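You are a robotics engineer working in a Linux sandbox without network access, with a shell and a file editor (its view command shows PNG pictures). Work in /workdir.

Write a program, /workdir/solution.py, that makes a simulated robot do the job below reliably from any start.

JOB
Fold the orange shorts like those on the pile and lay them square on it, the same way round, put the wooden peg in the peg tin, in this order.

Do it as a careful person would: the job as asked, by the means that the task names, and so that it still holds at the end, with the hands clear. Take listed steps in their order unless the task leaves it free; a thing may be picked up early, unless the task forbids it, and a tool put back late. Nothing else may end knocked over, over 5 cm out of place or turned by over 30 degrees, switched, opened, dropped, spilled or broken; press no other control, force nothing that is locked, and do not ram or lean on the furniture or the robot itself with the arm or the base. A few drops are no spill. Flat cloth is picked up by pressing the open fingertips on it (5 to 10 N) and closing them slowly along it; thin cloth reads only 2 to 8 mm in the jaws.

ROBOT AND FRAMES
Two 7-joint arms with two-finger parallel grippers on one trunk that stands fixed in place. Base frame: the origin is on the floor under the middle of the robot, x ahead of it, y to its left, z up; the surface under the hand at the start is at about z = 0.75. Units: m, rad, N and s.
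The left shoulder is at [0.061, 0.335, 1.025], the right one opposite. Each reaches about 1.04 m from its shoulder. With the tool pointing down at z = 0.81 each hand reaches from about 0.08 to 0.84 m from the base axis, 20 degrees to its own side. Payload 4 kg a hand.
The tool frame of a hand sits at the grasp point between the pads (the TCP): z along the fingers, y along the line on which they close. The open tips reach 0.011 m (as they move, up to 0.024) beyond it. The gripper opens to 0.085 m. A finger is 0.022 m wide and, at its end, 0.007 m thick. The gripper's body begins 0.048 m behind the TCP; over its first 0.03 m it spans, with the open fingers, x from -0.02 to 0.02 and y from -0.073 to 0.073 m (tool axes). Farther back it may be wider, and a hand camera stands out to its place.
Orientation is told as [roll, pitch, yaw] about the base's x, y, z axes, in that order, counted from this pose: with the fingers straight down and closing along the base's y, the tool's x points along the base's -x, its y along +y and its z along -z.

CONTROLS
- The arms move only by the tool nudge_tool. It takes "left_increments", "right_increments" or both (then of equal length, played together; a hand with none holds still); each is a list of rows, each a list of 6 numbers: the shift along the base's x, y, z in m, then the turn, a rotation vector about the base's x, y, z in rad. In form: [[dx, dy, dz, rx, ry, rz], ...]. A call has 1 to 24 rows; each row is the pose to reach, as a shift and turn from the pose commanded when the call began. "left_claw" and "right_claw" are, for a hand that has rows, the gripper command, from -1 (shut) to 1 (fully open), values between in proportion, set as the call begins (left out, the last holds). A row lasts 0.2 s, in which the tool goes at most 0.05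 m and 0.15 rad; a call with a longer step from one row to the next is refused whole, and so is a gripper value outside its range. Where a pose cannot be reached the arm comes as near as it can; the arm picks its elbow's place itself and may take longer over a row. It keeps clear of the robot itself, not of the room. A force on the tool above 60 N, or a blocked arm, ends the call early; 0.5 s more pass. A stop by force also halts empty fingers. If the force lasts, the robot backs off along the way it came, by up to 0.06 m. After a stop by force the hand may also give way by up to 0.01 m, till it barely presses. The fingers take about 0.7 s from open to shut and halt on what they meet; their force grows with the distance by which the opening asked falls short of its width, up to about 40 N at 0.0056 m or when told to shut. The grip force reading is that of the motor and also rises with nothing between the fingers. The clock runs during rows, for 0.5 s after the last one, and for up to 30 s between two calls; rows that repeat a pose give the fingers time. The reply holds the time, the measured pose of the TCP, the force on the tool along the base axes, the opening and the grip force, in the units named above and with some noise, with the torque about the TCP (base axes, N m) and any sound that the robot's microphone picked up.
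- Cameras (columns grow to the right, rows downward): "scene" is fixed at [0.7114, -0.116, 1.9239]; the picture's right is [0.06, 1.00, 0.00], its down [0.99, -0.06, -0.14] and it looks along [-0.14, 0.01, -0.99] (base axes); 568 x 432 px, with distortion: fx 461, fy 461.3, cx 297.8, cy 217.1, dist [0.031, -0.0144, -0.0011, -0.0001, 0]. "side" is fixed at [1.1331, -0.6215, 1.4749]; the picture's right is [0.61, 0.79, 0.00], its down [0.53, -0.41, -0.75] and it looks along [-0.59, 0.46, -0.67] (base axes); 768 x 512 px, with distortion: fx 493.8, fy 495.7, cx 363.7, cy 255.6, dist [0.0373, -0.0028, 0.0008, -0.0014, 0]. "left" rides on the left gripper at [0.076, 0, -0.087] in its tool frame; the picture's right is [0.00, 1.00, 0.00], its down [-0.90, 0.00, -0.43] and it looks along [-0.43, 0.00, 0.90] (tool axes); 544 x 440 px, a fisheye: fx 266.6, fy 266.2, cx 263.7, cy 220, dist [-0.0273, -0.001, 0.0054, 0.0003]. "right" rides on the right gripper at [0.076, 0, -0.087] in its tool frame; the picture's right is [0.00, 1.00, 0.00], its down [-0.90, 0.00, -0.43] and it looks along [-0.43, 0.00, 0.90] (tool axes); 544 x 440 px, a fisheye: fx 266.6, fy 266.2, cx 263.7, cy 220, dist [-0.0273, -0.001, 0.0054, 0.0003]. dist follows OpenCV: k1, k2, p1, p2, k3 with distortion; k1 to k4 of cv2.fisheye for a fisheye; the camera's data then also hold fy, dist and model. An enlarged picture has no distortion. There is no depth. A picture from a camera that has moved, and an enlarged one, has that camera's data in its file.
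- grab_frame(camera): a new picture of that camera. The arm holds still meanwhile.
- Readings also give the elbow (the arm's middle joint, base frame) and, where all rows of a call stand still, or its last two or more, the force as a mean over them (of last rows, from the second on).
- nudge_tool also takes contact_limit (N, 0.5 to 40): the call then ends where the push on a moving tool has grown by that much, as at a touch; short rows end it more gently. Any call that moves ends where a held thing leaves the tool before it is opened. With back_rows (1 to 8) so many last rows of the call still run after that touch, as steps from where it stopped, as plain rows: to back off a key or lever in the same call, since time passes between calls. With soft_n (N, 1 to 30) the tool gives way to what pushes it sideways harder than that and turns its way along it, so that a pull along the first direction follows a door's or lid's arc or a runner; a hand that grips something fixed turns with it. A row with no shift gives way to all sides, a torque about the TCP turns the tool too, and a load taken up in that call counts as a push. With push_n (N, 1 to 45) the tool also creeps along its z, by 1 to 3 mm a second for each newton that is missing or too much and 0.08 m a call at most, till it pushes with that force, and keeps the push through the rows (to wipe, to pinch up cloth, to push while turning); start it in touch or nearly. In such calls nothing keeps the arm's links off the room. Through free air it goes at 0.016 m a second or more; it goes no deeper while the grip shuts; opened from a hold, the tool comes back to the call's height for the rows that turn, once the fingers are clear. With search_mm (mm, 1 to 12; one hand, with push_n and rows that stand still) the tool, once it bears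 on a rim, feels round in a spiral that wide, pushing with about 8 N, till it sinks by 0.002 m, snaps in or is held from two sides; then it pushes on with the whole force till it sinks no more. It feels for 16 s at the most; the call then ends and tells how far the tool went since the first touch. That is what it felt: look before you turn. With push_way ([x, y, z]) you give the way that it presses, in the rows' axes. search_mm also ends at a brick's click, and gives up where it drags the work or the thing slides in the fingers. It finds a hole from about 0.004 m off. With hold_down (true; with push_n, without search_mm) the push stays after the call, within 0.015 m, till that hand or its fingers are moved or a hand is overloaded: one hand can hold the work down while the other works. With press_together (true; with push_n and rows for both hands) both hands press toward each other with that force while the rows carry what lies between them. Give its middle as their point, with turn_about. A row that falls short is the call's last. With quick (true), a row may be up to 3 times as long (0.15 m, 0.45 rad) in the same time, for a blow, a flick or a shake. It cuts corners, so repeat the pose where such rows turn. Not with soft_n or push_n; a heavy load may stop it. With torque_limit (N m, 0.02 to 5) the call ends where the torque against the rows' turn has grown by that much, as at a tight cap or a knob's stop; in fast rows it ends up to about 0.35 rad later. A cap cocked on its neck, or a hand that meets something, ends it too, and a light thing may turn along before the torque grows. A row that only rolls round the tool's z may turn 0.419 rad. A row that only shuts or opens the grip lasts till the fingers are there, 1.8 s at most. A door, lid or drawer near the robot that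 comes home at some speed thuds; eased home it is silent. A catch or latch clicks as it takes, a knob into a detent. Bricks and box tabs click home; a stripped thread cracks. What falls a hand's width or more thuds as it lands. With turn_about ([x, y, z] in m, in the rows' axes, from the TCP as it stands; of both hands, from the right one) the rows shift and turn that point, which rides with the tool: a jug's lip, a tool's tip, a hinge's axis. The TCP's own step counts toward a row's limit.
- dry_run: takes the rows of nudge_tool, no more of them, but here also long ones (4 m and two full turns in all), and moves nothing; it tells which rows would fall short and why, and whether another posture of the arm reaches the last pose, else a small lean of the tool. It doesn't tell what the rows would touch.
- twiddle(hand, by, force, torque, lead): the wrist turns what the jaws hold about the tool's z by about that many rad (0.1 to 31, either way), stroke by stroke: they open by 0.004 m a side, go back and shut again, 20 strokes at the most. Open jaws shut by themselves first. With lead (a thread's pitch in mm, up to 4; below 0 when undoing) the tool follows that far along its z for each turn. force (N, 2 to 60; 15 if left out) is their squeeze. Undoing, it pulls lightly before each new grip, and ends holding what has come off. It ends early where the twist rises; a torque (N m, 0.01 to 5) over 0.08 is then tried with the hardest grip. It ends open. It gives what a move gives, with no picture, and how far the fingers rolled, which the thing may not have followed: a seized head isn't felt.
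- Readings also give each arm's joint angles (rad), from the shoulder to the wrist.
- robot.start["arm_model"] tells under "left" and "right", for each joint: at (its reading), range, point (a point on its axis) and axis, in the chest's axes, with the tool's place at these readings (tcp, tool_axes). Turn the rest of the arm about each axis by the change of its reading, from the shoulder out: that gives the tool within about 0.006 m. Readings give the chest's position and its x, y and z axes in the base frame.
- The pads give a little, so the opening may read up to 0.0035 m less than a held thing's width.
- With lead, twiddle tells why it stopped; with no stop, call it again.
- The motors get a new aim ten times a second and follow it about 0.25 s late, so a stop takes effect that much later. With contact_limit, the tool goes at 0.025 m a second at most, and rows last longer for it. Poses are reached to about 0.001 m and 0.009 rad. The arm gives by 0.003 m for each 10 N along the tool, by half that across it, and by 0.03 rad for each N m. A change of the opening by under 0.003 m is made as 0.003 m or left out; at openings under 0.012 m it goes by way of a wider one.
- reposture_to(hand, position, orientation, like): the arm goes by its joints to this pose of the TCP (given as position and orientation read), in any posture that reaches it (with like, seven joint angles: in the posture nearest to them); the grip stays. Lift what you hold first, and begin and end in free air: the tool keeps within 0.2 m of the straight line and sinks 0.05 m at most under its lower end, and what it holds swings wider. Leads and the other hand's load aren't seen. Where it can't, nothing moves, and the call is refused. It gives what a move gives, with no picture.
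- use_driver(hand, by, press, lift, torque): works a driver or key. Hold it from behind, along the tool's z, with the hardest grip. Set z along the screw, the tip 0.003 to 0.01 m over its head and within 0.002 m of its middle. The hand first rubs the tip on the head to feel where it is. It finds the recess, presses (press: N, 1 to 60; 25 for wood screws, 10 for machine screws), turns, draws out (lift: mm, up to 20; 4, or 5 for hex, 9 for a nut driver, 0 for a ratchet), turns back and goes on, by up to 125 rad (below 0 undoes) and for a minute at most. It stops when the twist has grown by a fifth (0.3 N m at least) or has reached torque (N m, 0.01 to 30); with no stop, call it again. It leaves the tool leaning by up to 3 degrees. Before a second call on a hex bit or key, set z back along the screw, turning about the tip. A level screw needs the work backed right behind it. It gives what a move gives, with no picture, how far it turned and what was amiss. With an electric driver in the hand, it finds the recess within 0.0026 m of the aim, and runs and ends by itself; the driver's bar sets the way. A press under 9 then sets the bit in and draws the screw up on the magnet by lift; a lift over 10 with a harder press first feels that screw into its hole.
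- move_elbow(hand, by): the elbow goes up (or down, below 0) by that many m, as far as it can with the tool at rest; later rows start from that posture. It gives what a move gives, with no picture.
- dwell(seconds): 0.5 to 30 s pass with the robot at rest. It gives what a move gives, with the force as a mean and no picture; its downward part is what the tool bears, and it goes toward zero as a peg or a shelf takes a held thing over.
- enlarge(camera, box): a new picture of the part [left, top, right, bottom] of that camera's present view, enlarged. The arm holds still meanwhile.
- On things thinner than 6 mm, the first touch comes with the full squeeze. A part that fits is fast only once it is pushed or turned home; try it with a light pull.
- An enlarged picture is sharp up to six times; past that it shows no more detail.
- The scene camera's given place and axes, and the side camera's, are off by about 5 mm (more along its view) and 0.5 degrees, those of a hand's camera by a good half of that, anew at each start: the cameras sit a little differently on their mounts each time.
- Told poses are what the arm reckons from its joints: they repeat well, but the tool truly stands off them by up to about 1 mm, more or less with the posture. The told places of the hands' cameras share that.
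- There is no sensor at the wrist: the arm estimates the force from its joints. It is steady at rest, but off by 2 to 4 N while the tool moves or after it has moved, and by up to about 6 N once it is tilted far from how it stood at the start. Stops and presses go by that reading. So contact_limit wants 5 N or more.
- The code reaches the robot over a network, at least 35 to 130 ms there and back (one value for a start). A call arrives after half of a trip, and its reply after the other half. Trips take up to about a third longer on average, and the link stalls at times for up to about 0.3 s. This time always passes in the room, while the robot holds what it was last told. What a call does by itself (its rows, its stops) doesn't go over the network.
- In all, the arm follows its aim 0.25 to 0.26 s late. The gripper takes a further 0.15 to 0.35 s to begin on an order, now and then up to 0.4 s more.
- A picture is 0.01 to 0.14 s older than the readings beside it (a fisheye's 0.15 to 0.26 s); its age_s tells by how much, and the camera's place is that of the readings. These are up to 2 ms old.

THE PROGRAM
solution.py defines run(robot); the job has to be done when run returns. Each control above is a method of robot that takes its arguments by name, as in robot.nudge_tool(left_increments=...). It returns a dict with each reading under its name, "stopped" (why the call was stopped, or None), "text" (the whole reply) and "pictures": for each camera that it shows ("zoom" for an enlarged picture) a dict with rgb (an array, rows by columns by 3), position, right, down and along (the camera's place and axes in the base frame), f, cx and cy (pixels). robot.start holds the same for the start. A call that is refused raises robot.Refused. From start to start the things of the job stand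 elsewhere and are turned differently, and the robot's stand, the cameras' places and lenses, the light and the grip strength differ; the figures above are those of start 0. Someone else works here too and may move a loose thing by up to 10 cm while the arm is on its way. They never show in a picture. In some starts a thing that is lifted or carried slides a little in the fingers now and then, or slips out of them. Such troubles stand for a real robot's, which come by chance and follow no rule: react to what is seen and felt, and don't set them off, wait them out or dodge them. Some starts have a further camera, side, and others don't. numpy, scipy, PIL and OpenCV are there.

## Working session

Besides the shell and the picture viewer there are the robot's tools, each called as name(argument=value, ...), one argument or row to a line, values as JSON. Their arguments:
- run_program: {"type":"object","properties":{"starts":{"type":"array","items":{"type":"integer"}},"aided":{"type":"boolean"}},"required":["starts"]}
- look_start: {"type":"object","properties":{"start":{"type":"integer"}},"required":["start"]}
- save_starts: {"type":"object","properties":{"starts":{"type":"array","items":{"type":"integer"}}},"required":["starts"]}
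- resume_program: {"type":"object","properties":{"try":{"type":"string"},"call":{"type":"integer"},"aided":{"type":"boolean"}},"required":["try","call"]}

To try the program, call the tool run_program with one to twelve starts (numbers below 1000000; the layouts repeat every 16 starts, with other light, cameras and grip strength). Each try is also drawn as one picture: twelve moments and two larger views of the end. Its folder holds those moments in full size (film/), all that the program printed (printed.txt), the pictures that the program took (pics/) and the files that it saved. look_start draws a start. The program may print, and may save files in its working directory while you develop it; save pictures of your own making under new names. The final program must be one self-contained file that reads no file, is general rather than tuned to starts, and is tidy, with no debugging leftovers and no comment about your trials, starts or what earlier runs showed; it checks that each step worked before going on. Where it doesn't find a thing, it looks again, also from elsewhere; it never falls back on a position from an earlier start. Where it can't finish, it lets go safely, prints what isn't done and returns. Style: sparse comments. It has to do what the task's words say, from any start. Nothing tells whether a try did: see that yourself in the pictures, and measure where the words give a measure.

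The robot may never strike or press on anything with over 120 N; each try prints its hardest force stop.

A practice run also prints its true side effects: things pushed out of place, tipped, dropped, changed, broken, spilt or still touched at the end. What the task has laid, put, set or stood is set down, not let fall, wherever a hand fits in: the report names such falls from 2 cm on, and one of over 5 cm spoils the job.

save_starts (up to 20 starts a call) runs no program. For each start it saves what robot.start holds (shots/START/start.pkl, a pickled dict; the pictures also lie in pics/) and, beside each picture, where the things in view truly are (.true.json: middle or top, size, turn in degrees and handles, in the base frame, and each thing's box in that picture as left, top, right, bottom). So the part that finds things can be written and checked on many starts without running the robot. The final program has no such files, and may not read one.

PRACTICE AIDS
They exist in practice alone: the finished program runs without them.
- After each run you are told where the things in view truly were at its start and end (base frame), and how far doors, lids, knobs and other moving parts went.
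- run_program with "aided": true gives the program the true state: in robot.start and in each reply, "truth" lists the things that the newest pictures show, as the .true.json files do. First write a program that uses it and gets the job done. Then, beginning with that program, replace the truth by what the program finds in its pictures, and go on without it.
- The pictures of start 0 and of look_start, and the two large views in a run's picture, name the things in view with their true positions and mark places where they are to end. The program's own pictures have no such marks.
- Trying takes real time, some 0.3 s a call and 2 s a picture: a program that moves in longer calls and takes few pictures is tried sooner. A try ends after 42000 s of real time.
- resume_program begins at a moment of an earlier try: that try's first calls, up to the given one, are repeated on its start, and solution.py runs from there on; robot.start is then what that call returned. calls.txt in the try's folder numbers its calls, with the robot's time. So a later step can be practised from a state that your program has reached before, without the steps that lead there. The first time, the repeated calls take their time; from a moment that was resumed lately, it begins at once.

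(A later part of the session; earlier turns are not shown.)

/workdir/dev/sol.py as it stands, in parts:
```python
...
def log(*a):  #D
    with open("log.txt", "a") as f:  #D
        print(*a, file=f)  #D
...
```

```bash
cd /workdir && cat dev/looks.py dev/big.py dev/crop.py dev/build.py; ls runs/015_start20 runs/015_start20/pics runs/015_start20/film
```

```text
import sys,glob,pickle,re; sys.path.insert(0,'/workdir/dev')
import numpy as np,cv2
import sol as S
def load(f):
    d=pickle.load(open(f,'rb')); d['mask']=np.unpackbits(d['mask'])[:372*720].reshape(372,720)>0
    P=[]
    for v in d['pics']:
        p=S.Picture.__new__(S.Picture); p.__dict__.update(v); P.append(p)
    d['pics']=P; return d
def acts(run):
    out={};k=0
    for l in open(f'/workdir/runs/{run}/log.txt'):
        if l.startswith('LOOK'): k=int(l.split()[1]); out[k]=[]
        elif k and l.startswith(('TROUBLE','SPAN','ACT')):
            w=l.split(); out[k].append(w[1] if w[0]=='SPAN' else 'T:'+w[2][:5]+w[3][:4] if w[0]=='TROUBLE' and len(w)>3 else ' '.join(w[1:3]) if w[0]=='ACT' else w[0][:4]+(w[1][:2] if w[0] in('PULL','STRIP') else ''))
    return out
def tile(f,size=300,half=0.42,text=''):
    d=load(f); m=d['mask']; pts=S.GRID[m]; c=(pts.min(0)+pts.max(0))/2; res=2*half/size
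    xy=c+np.stack(np.meshgrid((np.arange(size)-size/2)*res,(np.arange(size)-size/2)*res,indexing='ij'),-1)
    p=d['pics'][0 if c[1]>0 or len(d['pics'])<2 else 1]; im=np.ascontiguousarray(p.flat(xy,0.753)[0][...,::-1])
    px=lambda q:(int((q[1]-c[1])/res+size/2),int((q[0]-c[0])/res+size/2))
    t=d['truth']
    if t:
        for n,q in zip('HhwW',t['own_corners']): cv2.circle(im,px(q),2,(255,255,255),-1); cv2.putText(im,n,px(q),0,0.4,(0,0,0),1)
        text='%.2f '%t['lies_open']+text
    cv2.putText(im,text,(2,12),0,0.42,(0,0,0),3); cv2.putText(im,text,(2,12),0,0.42,(255,255,0),1)
    return im
if __name__=='__main__':
    size,cols,lo,hi=map(int,sys.argv[1:5]); rows=[]
    for run in sys.argv[5:]:
        A=acts(run); ims=[tile(f,size,text='%s.%d '%(run.split('start')[1],k+1)+' '.join(A.get(k+1,[]))) for k,f in enumerate(sorted(glob.glob(f'/workdir/runs/{run}/look*.pkl'))) if lo<=k+1<=hi]
        ims+=[np.zeros((size,size,3),np.uint8)]*(-len(ims)%cols)
        rows+=[np.hstack(ims[i:i+cols]) for i in range(0,len(ims),cols)]
    cv2.imwrite('/tmp/s.png',np.vstack(rows))
import sys; sys.path.insert(0,'/workdir'); sys.path.insert(0,'/workdir/dev')
import numpy as np,cv2,looks
size,half,cols=int(sys.argv[1]),float(sys.argv[2]),int(sys.argv[3]); ims=[]
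for a in sys.argv[4:]:
    r,s,k=a.split('.'); ims.append(looks.tile(f'/workdir/runs/{r}_start{s}/look{int(k):02d}.pkl',size,half,a))
ims+=[ims[0]*0]*(-len(ims)%cols); cv2.imwrite('/tmp/s.png',np.vstack([np.hstack(ims[i:i+cols]) for i in range(0,len(ims),cols)]))
import sys; sys.path.insert(0,'/workdir'); sys.path.insert(0,'/workdir/dev')
import numpy as np,cv2,looks,sol as S
size,half,cols=int(sys.argv[1]),float(sys.argv[2]),int(sys.argv[3]); ims=[]
for a in sys.argv[4:]:
    r,s,k,w=a.split('.'); d=looks.load(f'/workdir/runs/{r}_start{s}/look{int(k):02d}.pkl')
    for ch in w:
        c=np.array(d['truth']['own_corners']['HhwW'.index(ch)][:2]); m=S.GRID[d['mask']].mean(0); c=c+S.unit(m-c)*half*0.5
        p=d['pics'][0 if c[1]>0 or len(d['pics'])<2 else 1]; im=np.ascontiguousarray(p.flat(S.patch(c,half,2*half/size)[:size,:size],0.753)[0][...,::-1])
        cv2.putText(im,f'{s}.{k}{ch}',(2,12),0,0.42,(0,0,0),1); ims.append(im)
ims+=[ims[0]*0]*(-len(ims)%cols); cv2.imwrite('/tmp/s.png',np.vstack([np.hstack(ims[i:i+cols]) for i in range(0,len(ims),cols)]))
import sys,re,glob
src=''.join(open(f).read() for f in sorted(glob.glob('/workdir/dev/parts/*.py')))
open('/workdir/dev/sol.py','w').write(src)
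if 'final' in sys.argv:
    src=''.join(l for l in src.splitlines(True) if not l.rstrip().endswith('#D'))
    src=re.sub(r'\n{4,}','\n\n\n',src).rstrip()+'\n'
if 'dry' in sys.argv:
    src="import sys\nsys.path.insert(0,'/workdir/dev')\nfrom dry import run\n"
open('/workdir/solution.py','w').write(src)
print(len(src.splitlines()),'lines')
runs/015_start20:
align_left.png
align_right.png
calls.txt
film
film.png
log.txt
look01.pkl
look02.pkl
look03.pkl
look04.pkl
look05.pkl
look06.pkl
look07.pkl
look08.pkl
look09.pkl
pics
printed.txt
solution.py

runs/015_start20/film:
00_0s.png
01_22s.png
02_46s.png
03_60s.png
04_80s.png
05_100s.png
06_122s.png
07_149s.png
08_181s.png
09_205s.png
10_244s.png
11_289s.png

runs/015_start20/pics:
000_left.json
000_left.png
000_right.json
000_right.png
000_scene.json
000_scene.png
000_side.json
000_side.png
006_zoom.json
006_zoom.png
008_zoom.json
008_zoom.png
009_zoom.json
009_zoom.png
012_zoom.json
012_zoom.png
013_zoom.json
013_zoom.png
015_zoom.json
015_zoom.png
016_zoom.json
016_zoom.png
019_zoom.json
019_zoom.png
020_zoom.json
020_zoom.png
022_zoom.json
022_zoom.png
023_zoom.json
023_zoom.png
024_zoom.json
024_zoom.png
025_zoom.json
025_zoom.png
040_zoom.json
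040_zoom.png
041_zoom.json
041_zoom.png
042_zoom.json
042_zoom.png
043_zoom.json
043_zoom.png
059_zoom.json
059_zoom.png
060_zoom.json
060_zoom.png
061_zoom.json
061_zoom.png
062_zoom.json
062_zoom.png
078_zoom.json
078_zoom.png
079_zoom.json
079_zoom.png
080_zoom.json
080_zoom.png
081_zoom.json
081_zoom.png
096_zoom.json
096_zoom.png
097_zoom.json
097_zoom.png
098_zoom.json
098_zoom.png
099_zoom.json
099_zoom.png
113_zoom.json
113_zoom.png
114_zoom.json
114_zoom.png
115_zoom.json
115_zoom.png
116_zoom.json
116_zoom.png
124_zoom.json
124_zoom.png
125_zoom.json
125_zoom.png
126_zoom.json
126_zoom.png
127_zoom.json
127_zoom.png
135_side.json
135_side.png
142_zoom.json
142_zoom.png
143_zoom.json
143_zoom.png
144_zoom.json
144_zoom.png
145_zoom.json
145_zoom.png
147_zoom.json
147_zoom.png
154_side.json
154_side.png
158_side.json
158_side.png
162_zoom.json
162_zoom.png
163_side.json
163_side.png
165_zoom.json
165_zoom.png
166_zoom.json
166_zoom.png
168_zoom.json
168_zoom.png
178_zoom.json
178_zoom.png
179_zoom.json
179_zoom.png
```

```bash
cd /workdir && python3 dev/big.py 400 0.3 4 015.12.8 015.13.13 015.14.7 015.15.7 015.15.13 015.16.7 015.17.8 015.17.13 015.18.7 015.18.12 015.19.12 015.20.8 015.21.7 015.22.7 && cp /tmp/s.png /tmp/halves.png
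```

```text
(no output)
```

View /tmp/halves.png

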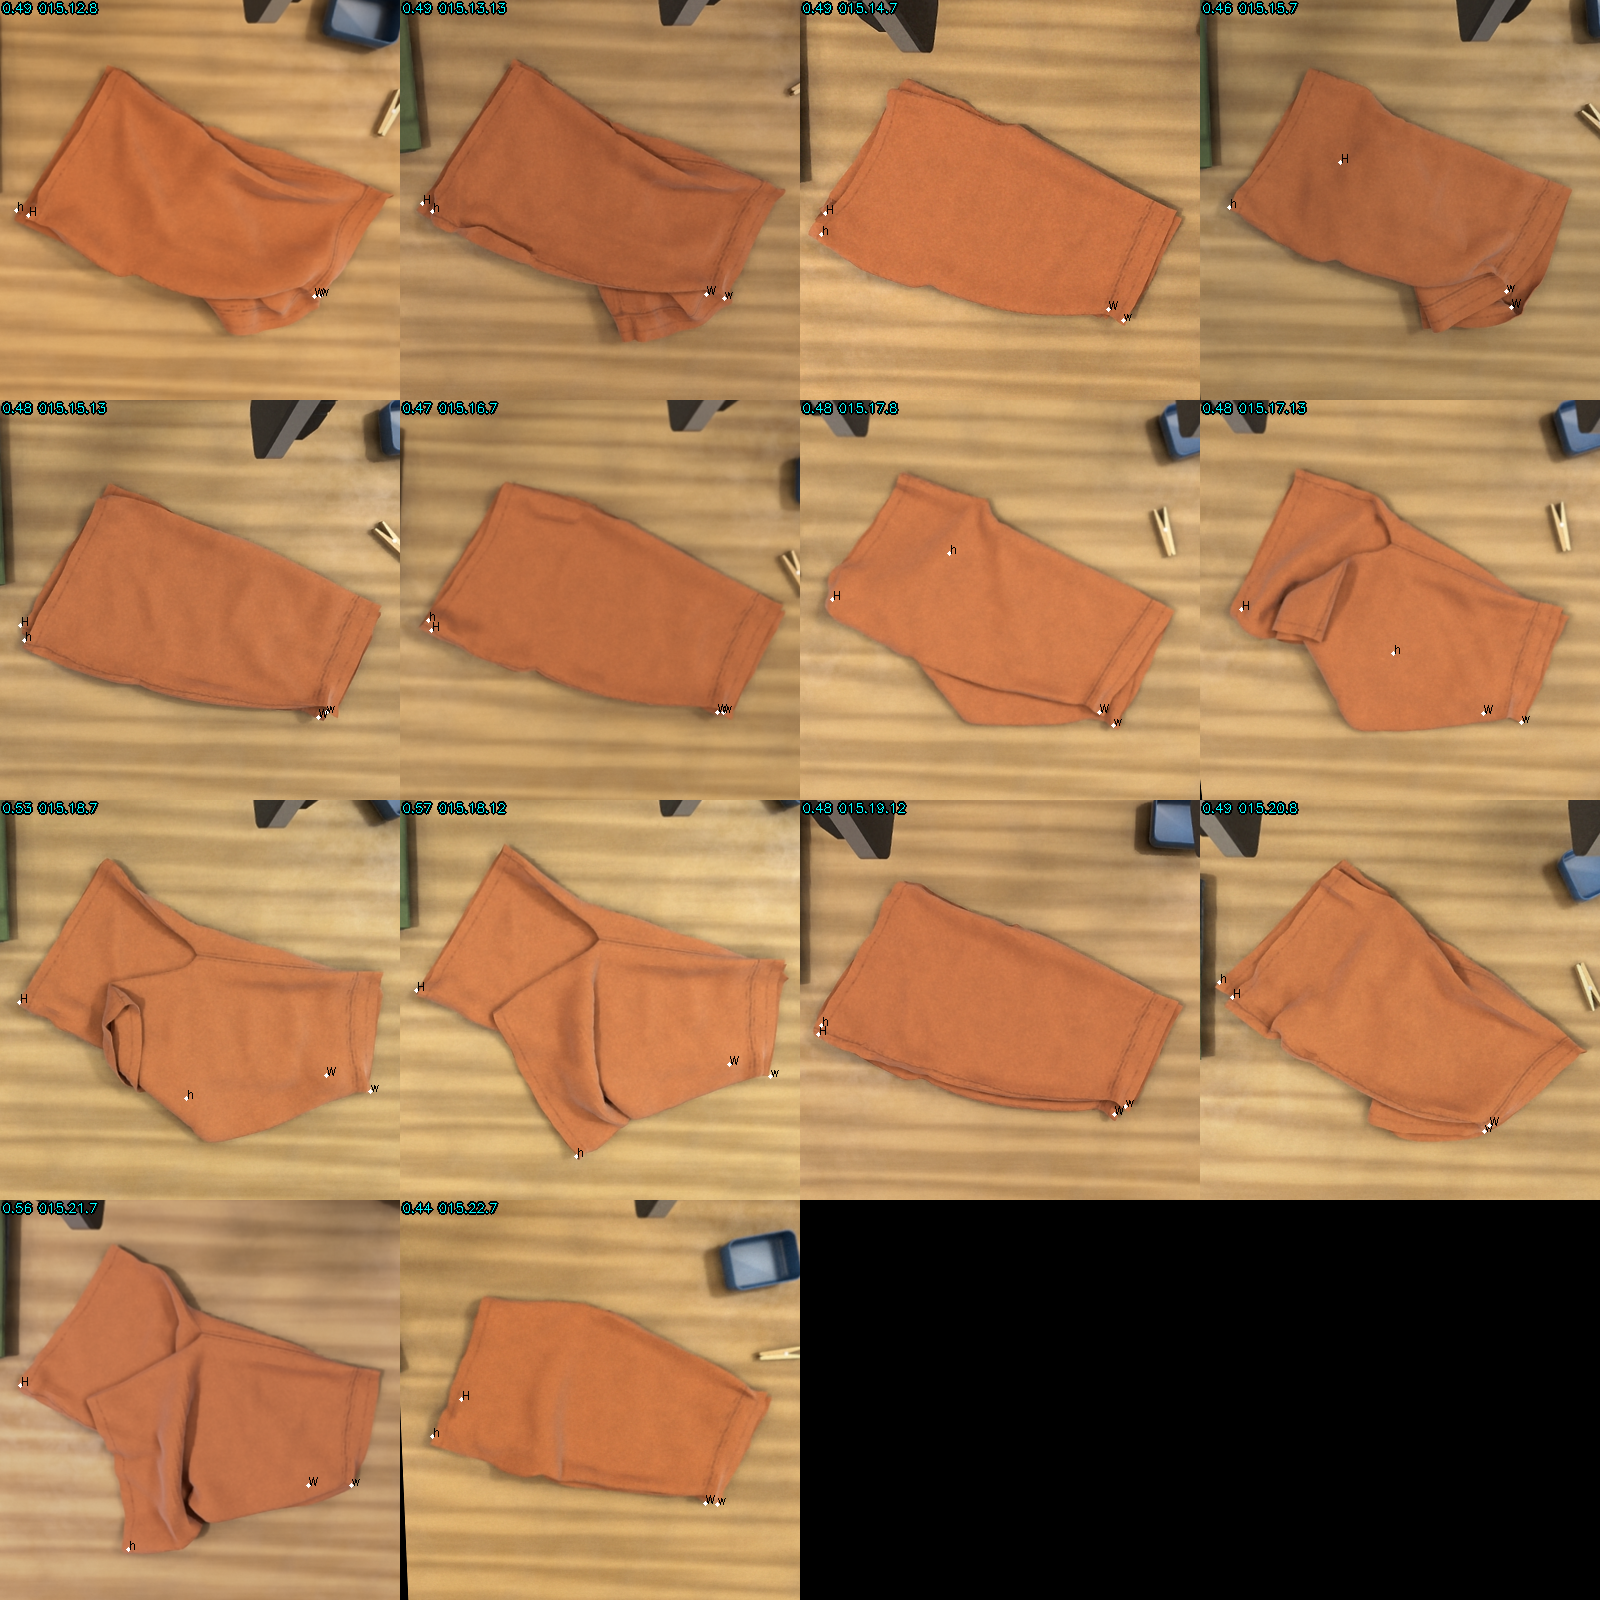

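```bash
cd /workdir && cat > dev/snaps.py <<'EOF'
import sys,glob,json,cv2,numpy as np
# snaps.py run cols size starts...
run,cols,size=sys.argv[1],int(sys.argv[2]),int(sys.argv[3]); ims=[]
for s in sys.argv[4:]:
    s,_,sel=s.partition(':')
    fs=[f for f in sorted(glob.glob(f'/workdir/runs/{run}_start{s}/pics/*_s*.png')) if not f.split('/')[-1].startswith('000')]
    if sel: fs=[fs[int(i)] for i in sel.split(',') if int(i)<len(fs)]
    for f in fs:
        im=cv2.imread(f); hsv=cv2.cvtColor(cv2.GaussianBlur(im,(0,0),1.5),cv2.COLOR_BGR2HSV)
        c=np.log(cv2.GaussianBlur(im,(0,0),1.5).astype(float)+4); m=((c[...,2]-c[...,1])>0.45)&(im[...,2]>70)
        n,l,st,ce=cv2.connectedComponentsWithStats(m.astype(np.uint8))
        k=[k for k in 1+np.argsort(-st[1:,4])][:4]
        H,W=im.shape[:2]
        k=max(k,key=lambda k:st[k,4]*np.exp(-((ce[k][0]-W/2)**2+(ce[k][1]-H/2)**2)/150**2)) if k else 0
        x,y=ce[k]; r=120
        M=np.array([[size/2/r,0,size/2-x*size/2/r],[0,size/2/r,size/2-y*size/2/r]])
        t=cv2.warpAffine(im,M,(size,size),flags=cv2.INTER_CUBIC); cv2.putText(t,s+' '+f.split('/')[-1][:-4],(2,12),0,0.45,(255,255,0),1); ims.append(t)
ims+=[ims[0]*0]*(-len(ims)%cols); cv2.imwrite('/tmp/s.png',np.vstack([np.hstack(ims[i:i+cols]) for i in range(0,len(ims),cols)]))
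EOF
python3 dev/snaps.py 015 5 320 12 13 14:0 15:0,1 16:0 17 18 19:0 20:0 21 22:0 23 && cp /tmp/s.png /tmp/hang.png; python3 dev/big.py 400 0.34 4 015.12.7 015.13.12 015.14.6 015.15.6 015.15.12 015.16.6 015.17.7 015.17.12 015.18.6 015.18.11 015.19.11 015.20.7 015.21.6 015.22.6 015.23.13
```

```text
(no output)
```

View /tmp/hang.png

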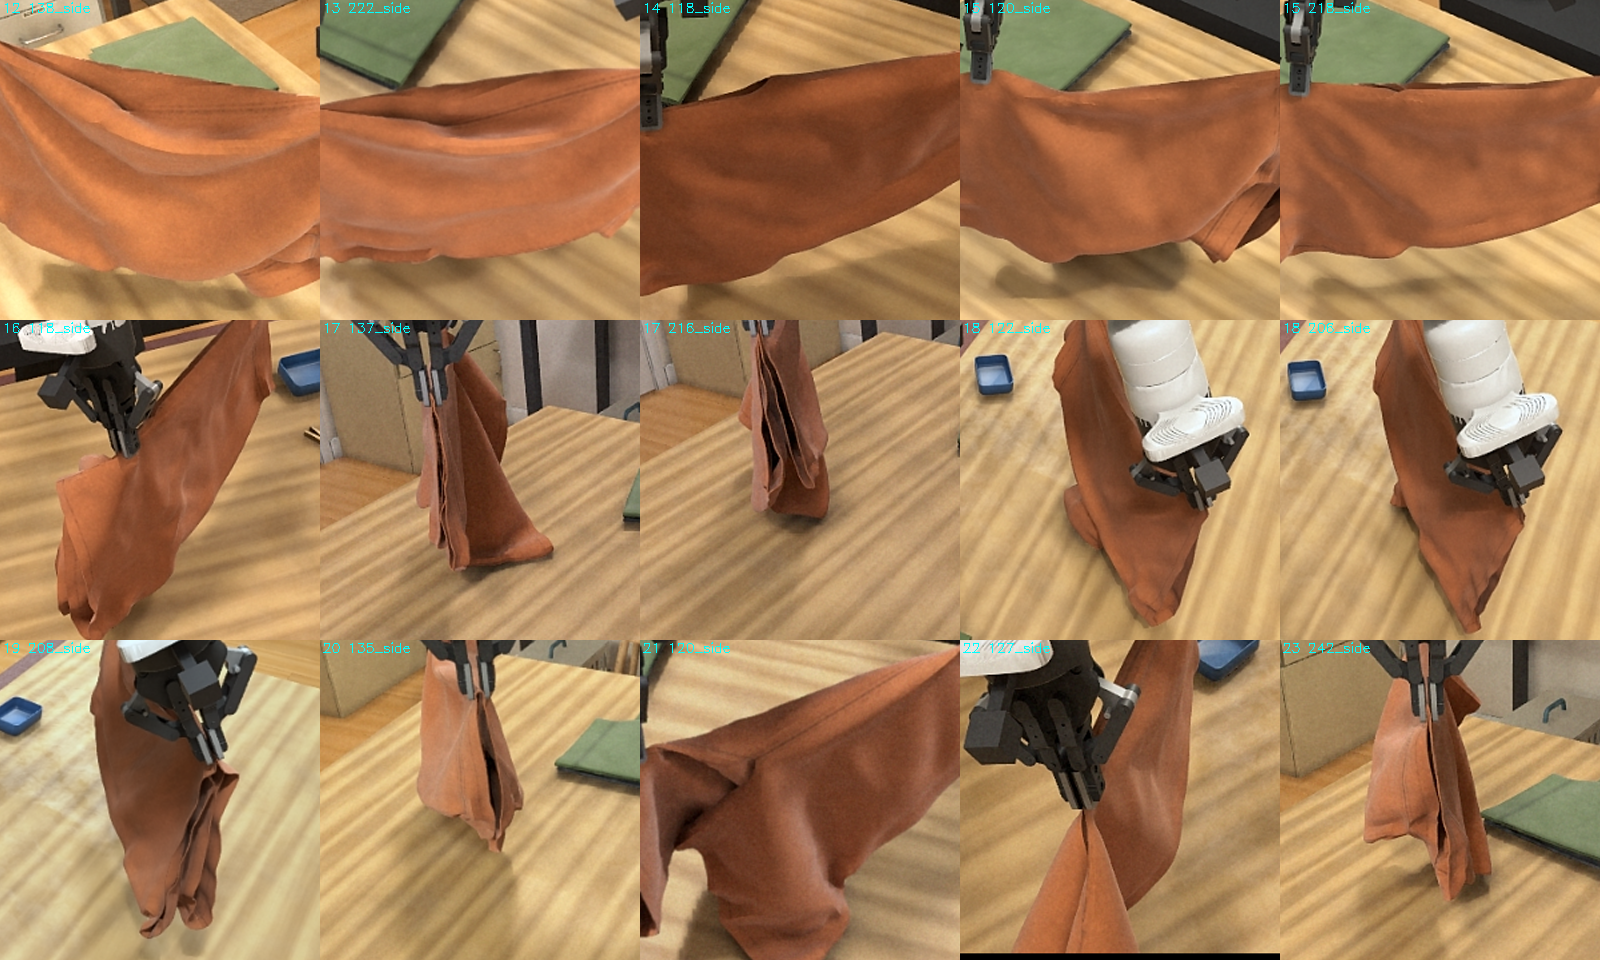

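View /tmp/s.png

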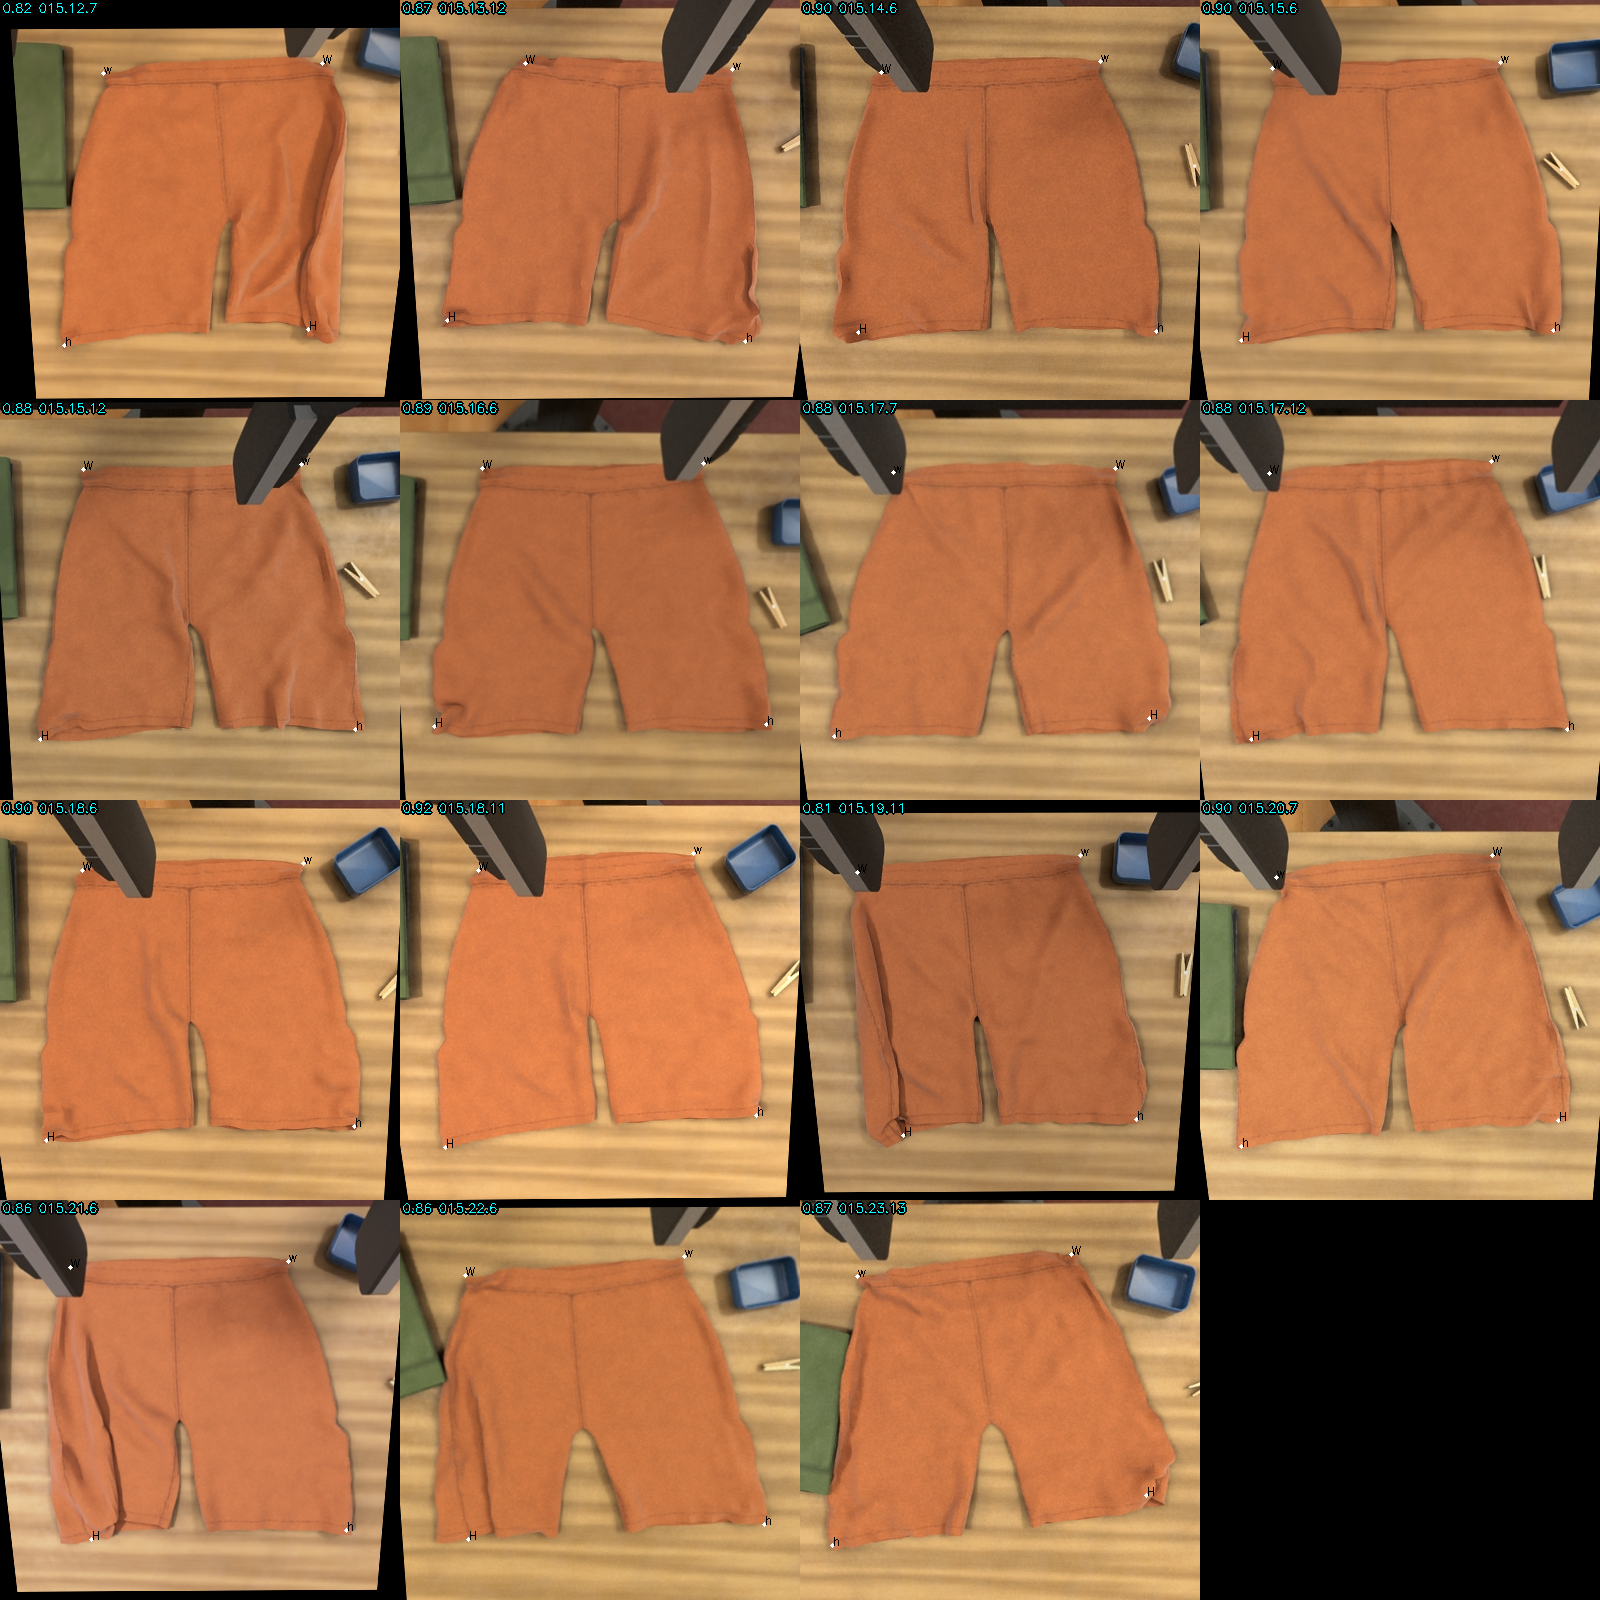

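```bash
cd /workdir && for k in 12 13 14 15 16 17 18 19 20 21 22 23; do echo "=== $k"; awk '/^ACT (halve|pile)/{f=1} /^LOOK/{f=0} f' runs/015_start$k/log.txt | awk '/^ACT/{printf "\n%s: ",$2} /^  at u/{printf "u%s w%s ",$3,$7} /^  n/{for(i=1;i<=NF;i++) if($i ~ /^w[0-9]/){printf "%s", (++c%2? substr($i,2) "/" : substr($i,2) " ")}} /^HELD/{printf "| "}'; echo; done; awk '/^ACT (halve|pile)/{f=1} /^LOOK/{f=0} f' runs/015_start14/log.txt | cut -c1-200
```

```text
=== 12

halve: u0.430 w0.020 40.2/60.5 40.2/60.5 40.6/60.5 7.4/3.9 | 7.4/3.9 3.1/3.5 3.1/3.9 40.6/40.2 40.6/40.2 85.0/85.0 
=== 13

halve: u0.425 w0.026 40.5/66.0 40.5/66.0 40.8/66.5 8.0/3.5 | 7.3/3.5 6.5/3.5 6.5/3.5 40.5/40.5 40.5/40.5 85.3/84.8 
=== 14

halve: u0.380 w0.024 39.9/64.5 39.9/64.5 40.5/64.5 6.0/5.1 | 5.1/3.3 4.8/3.3 3.3/3.3 39.9/39.9 39.9/39.9 85.2/85.2 
pile: 50.4/50.1 50.4/50.4 50.4/50.4 8.7/7.5 | 8.1/7.2 6.3/6.9 2.7/7.2 39.6/40.5 39.6/40.5 85.2/85.2 
=== 15

halve: u0.380 w0.026 40.0/66.4 40.4/66.4 40.4/66.4 7.6/4.8 | 2.4/2.4 2.4/2.4 2.4/2.4 40.4/40.4 40.4/40.4 85.2/84.8 
halve: u0.380 w0.028 40.4/68.4 40.4/68.4 40.4/68.4 6.4/3.6 | 4.0/3.6 3.6/3.6 3.6/3.6 40.4/40.4 40.4/40.4 85.2/85.2 
pile: 50.0/50.0 50.4/50.4 50.4/50.4 12.0/3.6 | 11.6/3.6 11.2/3.6 11.2/3.6 40.0/40.8 40.0/40.4 85.2/85.2 
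=== 16

halve: u0.335 w0.032 40.3/72.5 40.3/72.5 40.3/72.5 4.0/4.0 | 3.7/4.0 3.7/4.0 3.1/4.0 40.3/40.0 40.3/40.0 85.3/85.3 
pile: 50.5/50.5 50.5/50.5 50.5/50.5 8.4/8.1 | 6.8/6.5 6.5/6.5 5.9/5.9 40.0/40.0 40.0/40.0 84.9/85.3 
=== 17

halve: u0.335 w0.028 40.3/68.0 40.3/68.0 40.3/68.0 4.3/2.0 | 4.3/2.0 4.0/2.0 4.0/1.6 40.0/39.6 40.0/40.0 85.1/85.1 
halve: u0.335 w0.022 40.3/62.5 40.3/62.5 40.3/62.5 7.2/2.3 | 4.0/2.0 3.6/2.0 3.2/2.0 40.3/40.0 40.3/40.0 85.1/85.1 
=== 18

halve: u0.430 w0.024 40.5/64.4 40.5/64.4 40.7/64.4 4.8/3.9 | 4.4/2.8 3.9/2.3 3.2/2.3 40.0/40.7 40.0/40.7 85.1/84.9 
halve: u0.425 w0.022 40.0/62.3 40.0/62.3 40.0/62.3 6.4/2.1 | 5.3/2.1 4.8/2.1 3.9/2.1 40.0/40.0 40.0/40.0 84.9/85.1 
=== 19

halve: u0.425 w0.026 40.3/65.9 40.3/65.9 40.3/66.4 6.1/6.4 | 5.6/3.5 5.1/3.5 4.8/3.5 40.0/40.3 40.0/40.3 85.1/85.1 
pile: 49.9/50.4 50.4/50.4 50.4/50.4 8.0/9.6 | 7.7/9.6 7.2/9.6 7.2/9.6 40.0/40.3 40.0/40.3 85.1/85.1 
=== 20

halve: u0.380 w0.030 40.4/70.3 40.8/70.3 40.8/70.3 7.9/6.0 | 7.9/3.2 3.2/3.2 3.2/3.2 40.0/40.4 40.0/40.4 85.2/85.2 
pile: 50.4/50.4 50.4/50.4 50.4/50.4 4.8/4.0 | 4.3/4.0 4.3/4.0 4.0/4.0 40.0/40.0 40.0/40.0 85.2/85.2 
=== 21

halve: u0.380 w0.026 39.6/66.0 40.0/66.0 40.0/66.4 8.4/2.4 | 3.6/2.4 3.2/2.4 3.2/2.4 40.4/40.4 40.4/40.4 85.3/85.3 
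=== 22

halve: u0.315 w0.044 40.0/85.1 40.0/83.6 40.0/85.1 4.8/6.4 | 4.4/3.5 4.4/3.5 4.0/3.5 40.0/40.5 40.0/40.5 84.7/85.1 
pile: 49.9/50.4 49.9/50.4 50.4/50.4 6.4/9.2 | 5.5/7.9 5.3/7.9 5.3/7.9 40.0/40.0 40.0/40.0 85.1/85.1 
=== 23

halve: u0.315 w0.044 40.4/84.8 40.4/84.8 40.4/85.2 2.8/2.4 | 2.8/2.4 2.8/2.4 2.8/2.4 40.0/40.4 40.0/40.4 40.0/40.4 40.0/40.4 85.2/85.2 85.2/85.2 36.4/85.2 36.4/85.2 15.6/85.2 15.6/85.2 15.6/85.2 28.0/85.2 28.0/85.2 85.2/85.2 
ACT halve
  at u 0.380 v 0.003 width 0.024 gap 0.205 [0.33 0.02 0.77 3.19 0.3  0.01] [0.69 0.03 0.77 3.19 0.1  0.  ]
  n14  3s t180.8 l 0.326 0.014 0.795 w39.9 F2 q0.9,0.6 r 0.692 0.027 0.789 w64.5 F3 q0.5,1.2
  n1 c 17s t182.5 l 0.326 0.016 0.777 w39.9 F4 q0.9,0.6 r 0.693 0.027 0.772 w64.5 F2 q0.5,1.2 stopped in row 1 (left hand): the force on the tool changed by as much as was asked; the commanded pose no
  n1 p 10s t183.3 l 0.326 0.016 0.777 w40.5 F5 q0.9,0.6 r 0.693 0.028 0.772 w64.5 F3 q0.5,1.2
  n2 p 112s t189.1 l 0.327 0.015 0.779 w6.0 F8 q0.9,0.6 r 0.694 0.027 0.778 w5.1 F6 q0.5,1.2
HELD 6.0 5.1
  n17  84s t193.9 l 0.551 0.170 1.116 w5.1 F1 q-0.1,0.6 r 0.766 -0.127 1.113 w3.3 F3 q0.2,0.7
  n11  62s t197.6 l 0.835 0.147 1.069 w4.8 F3 q0.0,1.0 r 0.679 -0.184 1.070 w3.3 F1 q0.2,0.8
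  n18  86s t202.0 l 0.599 0.258 0.791 w3.3 F2 q-0.6,1.0 r 0.443 -0.073 0.791 w3.3 F2 q1.3,0.8
  n1  23s t203.3 l 0.599 0.258 0.791 w39.9 F2 q-0.6,1.0 r 0.443 -0.073 0.791 w39.9 F1 q1.3,0.8
  n6  12s t205.1 l 0.543 0.288 0.895 w39.9 F4 q-0.9,0.7 r 0.386 -0.043 0.895 w39.9 F2 q1.7,0.6
  n15  3s t208.7 l 0.530 0.146 1.260 w85.2 F2 q0.1,0.5 r 0.531 -0.135 1.259 w85.2 F3 q0.7,0.4
ACT pile
  at gap 0.213 [ 0.51  0.03  0.78  2.63  0.09 -0.05] [ 0.7  -0.08  0.78  2.63 -0.09  0.05]
  n16  17s t217.5 l 0.506 0.030 0.796 w50.4 F1 q0.2,0.9 r 0.700 -0.080 0.796 w50.1 F2 q0.5,1.3
  n1 c 22s t218.9 l 0.506 0.028 0.777 w50.4 F2 q0.2,0.9 r 0.699 -0.080 0.777 w50.4 F3 q0.5,1.3
  n1 p 14s t219.7 l 0.506 0.028 0.776 w50.4 F4 q0.2,0.9 r 0.699 -0.080 0.777 w50.4 F4 q0.5,1.3
  n2 p 82s t223.2 l 0.507 0.028 0.780 w8.7 F7 q0.2,0.9 r 0.700 -0.078 0.780 w7.5 F6 q0.5,1.3
HELD 8.7 7.5
  n10  52s t225.8 l 0.544 0.071 1.095 w8.1 F4 q-0.1,0.7 r 0.660 -0.122 1.093 w7.2 F3 q0.4,0.8
  n10  38s t228.5 l 0.555 -0.321 1.102 w6.3 F4 q0.7,1.0 r 0.561 -0.543 1.102 w6.9 F2 q-0.2,0.7
  n17  74s t232.7 l 0.304 -0.329 0.831 w2.7 F1 q1.0,1.1 r 0.312 -0.550 0.830 w7.2 F3 q-0.8,0.5
  n1  26s t234.1 l 0.304 -0.328 0.831 w39.6 F1 q1.0,1.1 r 0.312 -0.550 0.830 w40.5 F2 q-0.8,0.5
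  n6  16s t236.0 l 0.249 -0.320 0.938 w39.6 F3 q1.0,1.0 r 0.249 -0.562 0.933 w40.5 F3 q-0.9,0.2
  n21  4s t241.5 l 0.450 0.548 1.121 w85.2 F3 q-1.0,0.4 r 0.386 -0.486 1.155 w85.2 F3 q-0.3,0.0
```

```bash
cd /workdir && python3 dev/snaps.py 015 6 266 14:1,2,3 15:2,3,4 16:1,2,3 19:1,2,3 20:1,2,3 22:1,2,3 && cp /tmp/s.png /tmp/hang.png; python3 dev/big.py 500 0.25 3 015.14.8 015.15.14 015.16.8 015.19.13 015.20.9 015.22.8
```

```text
(no output)
```

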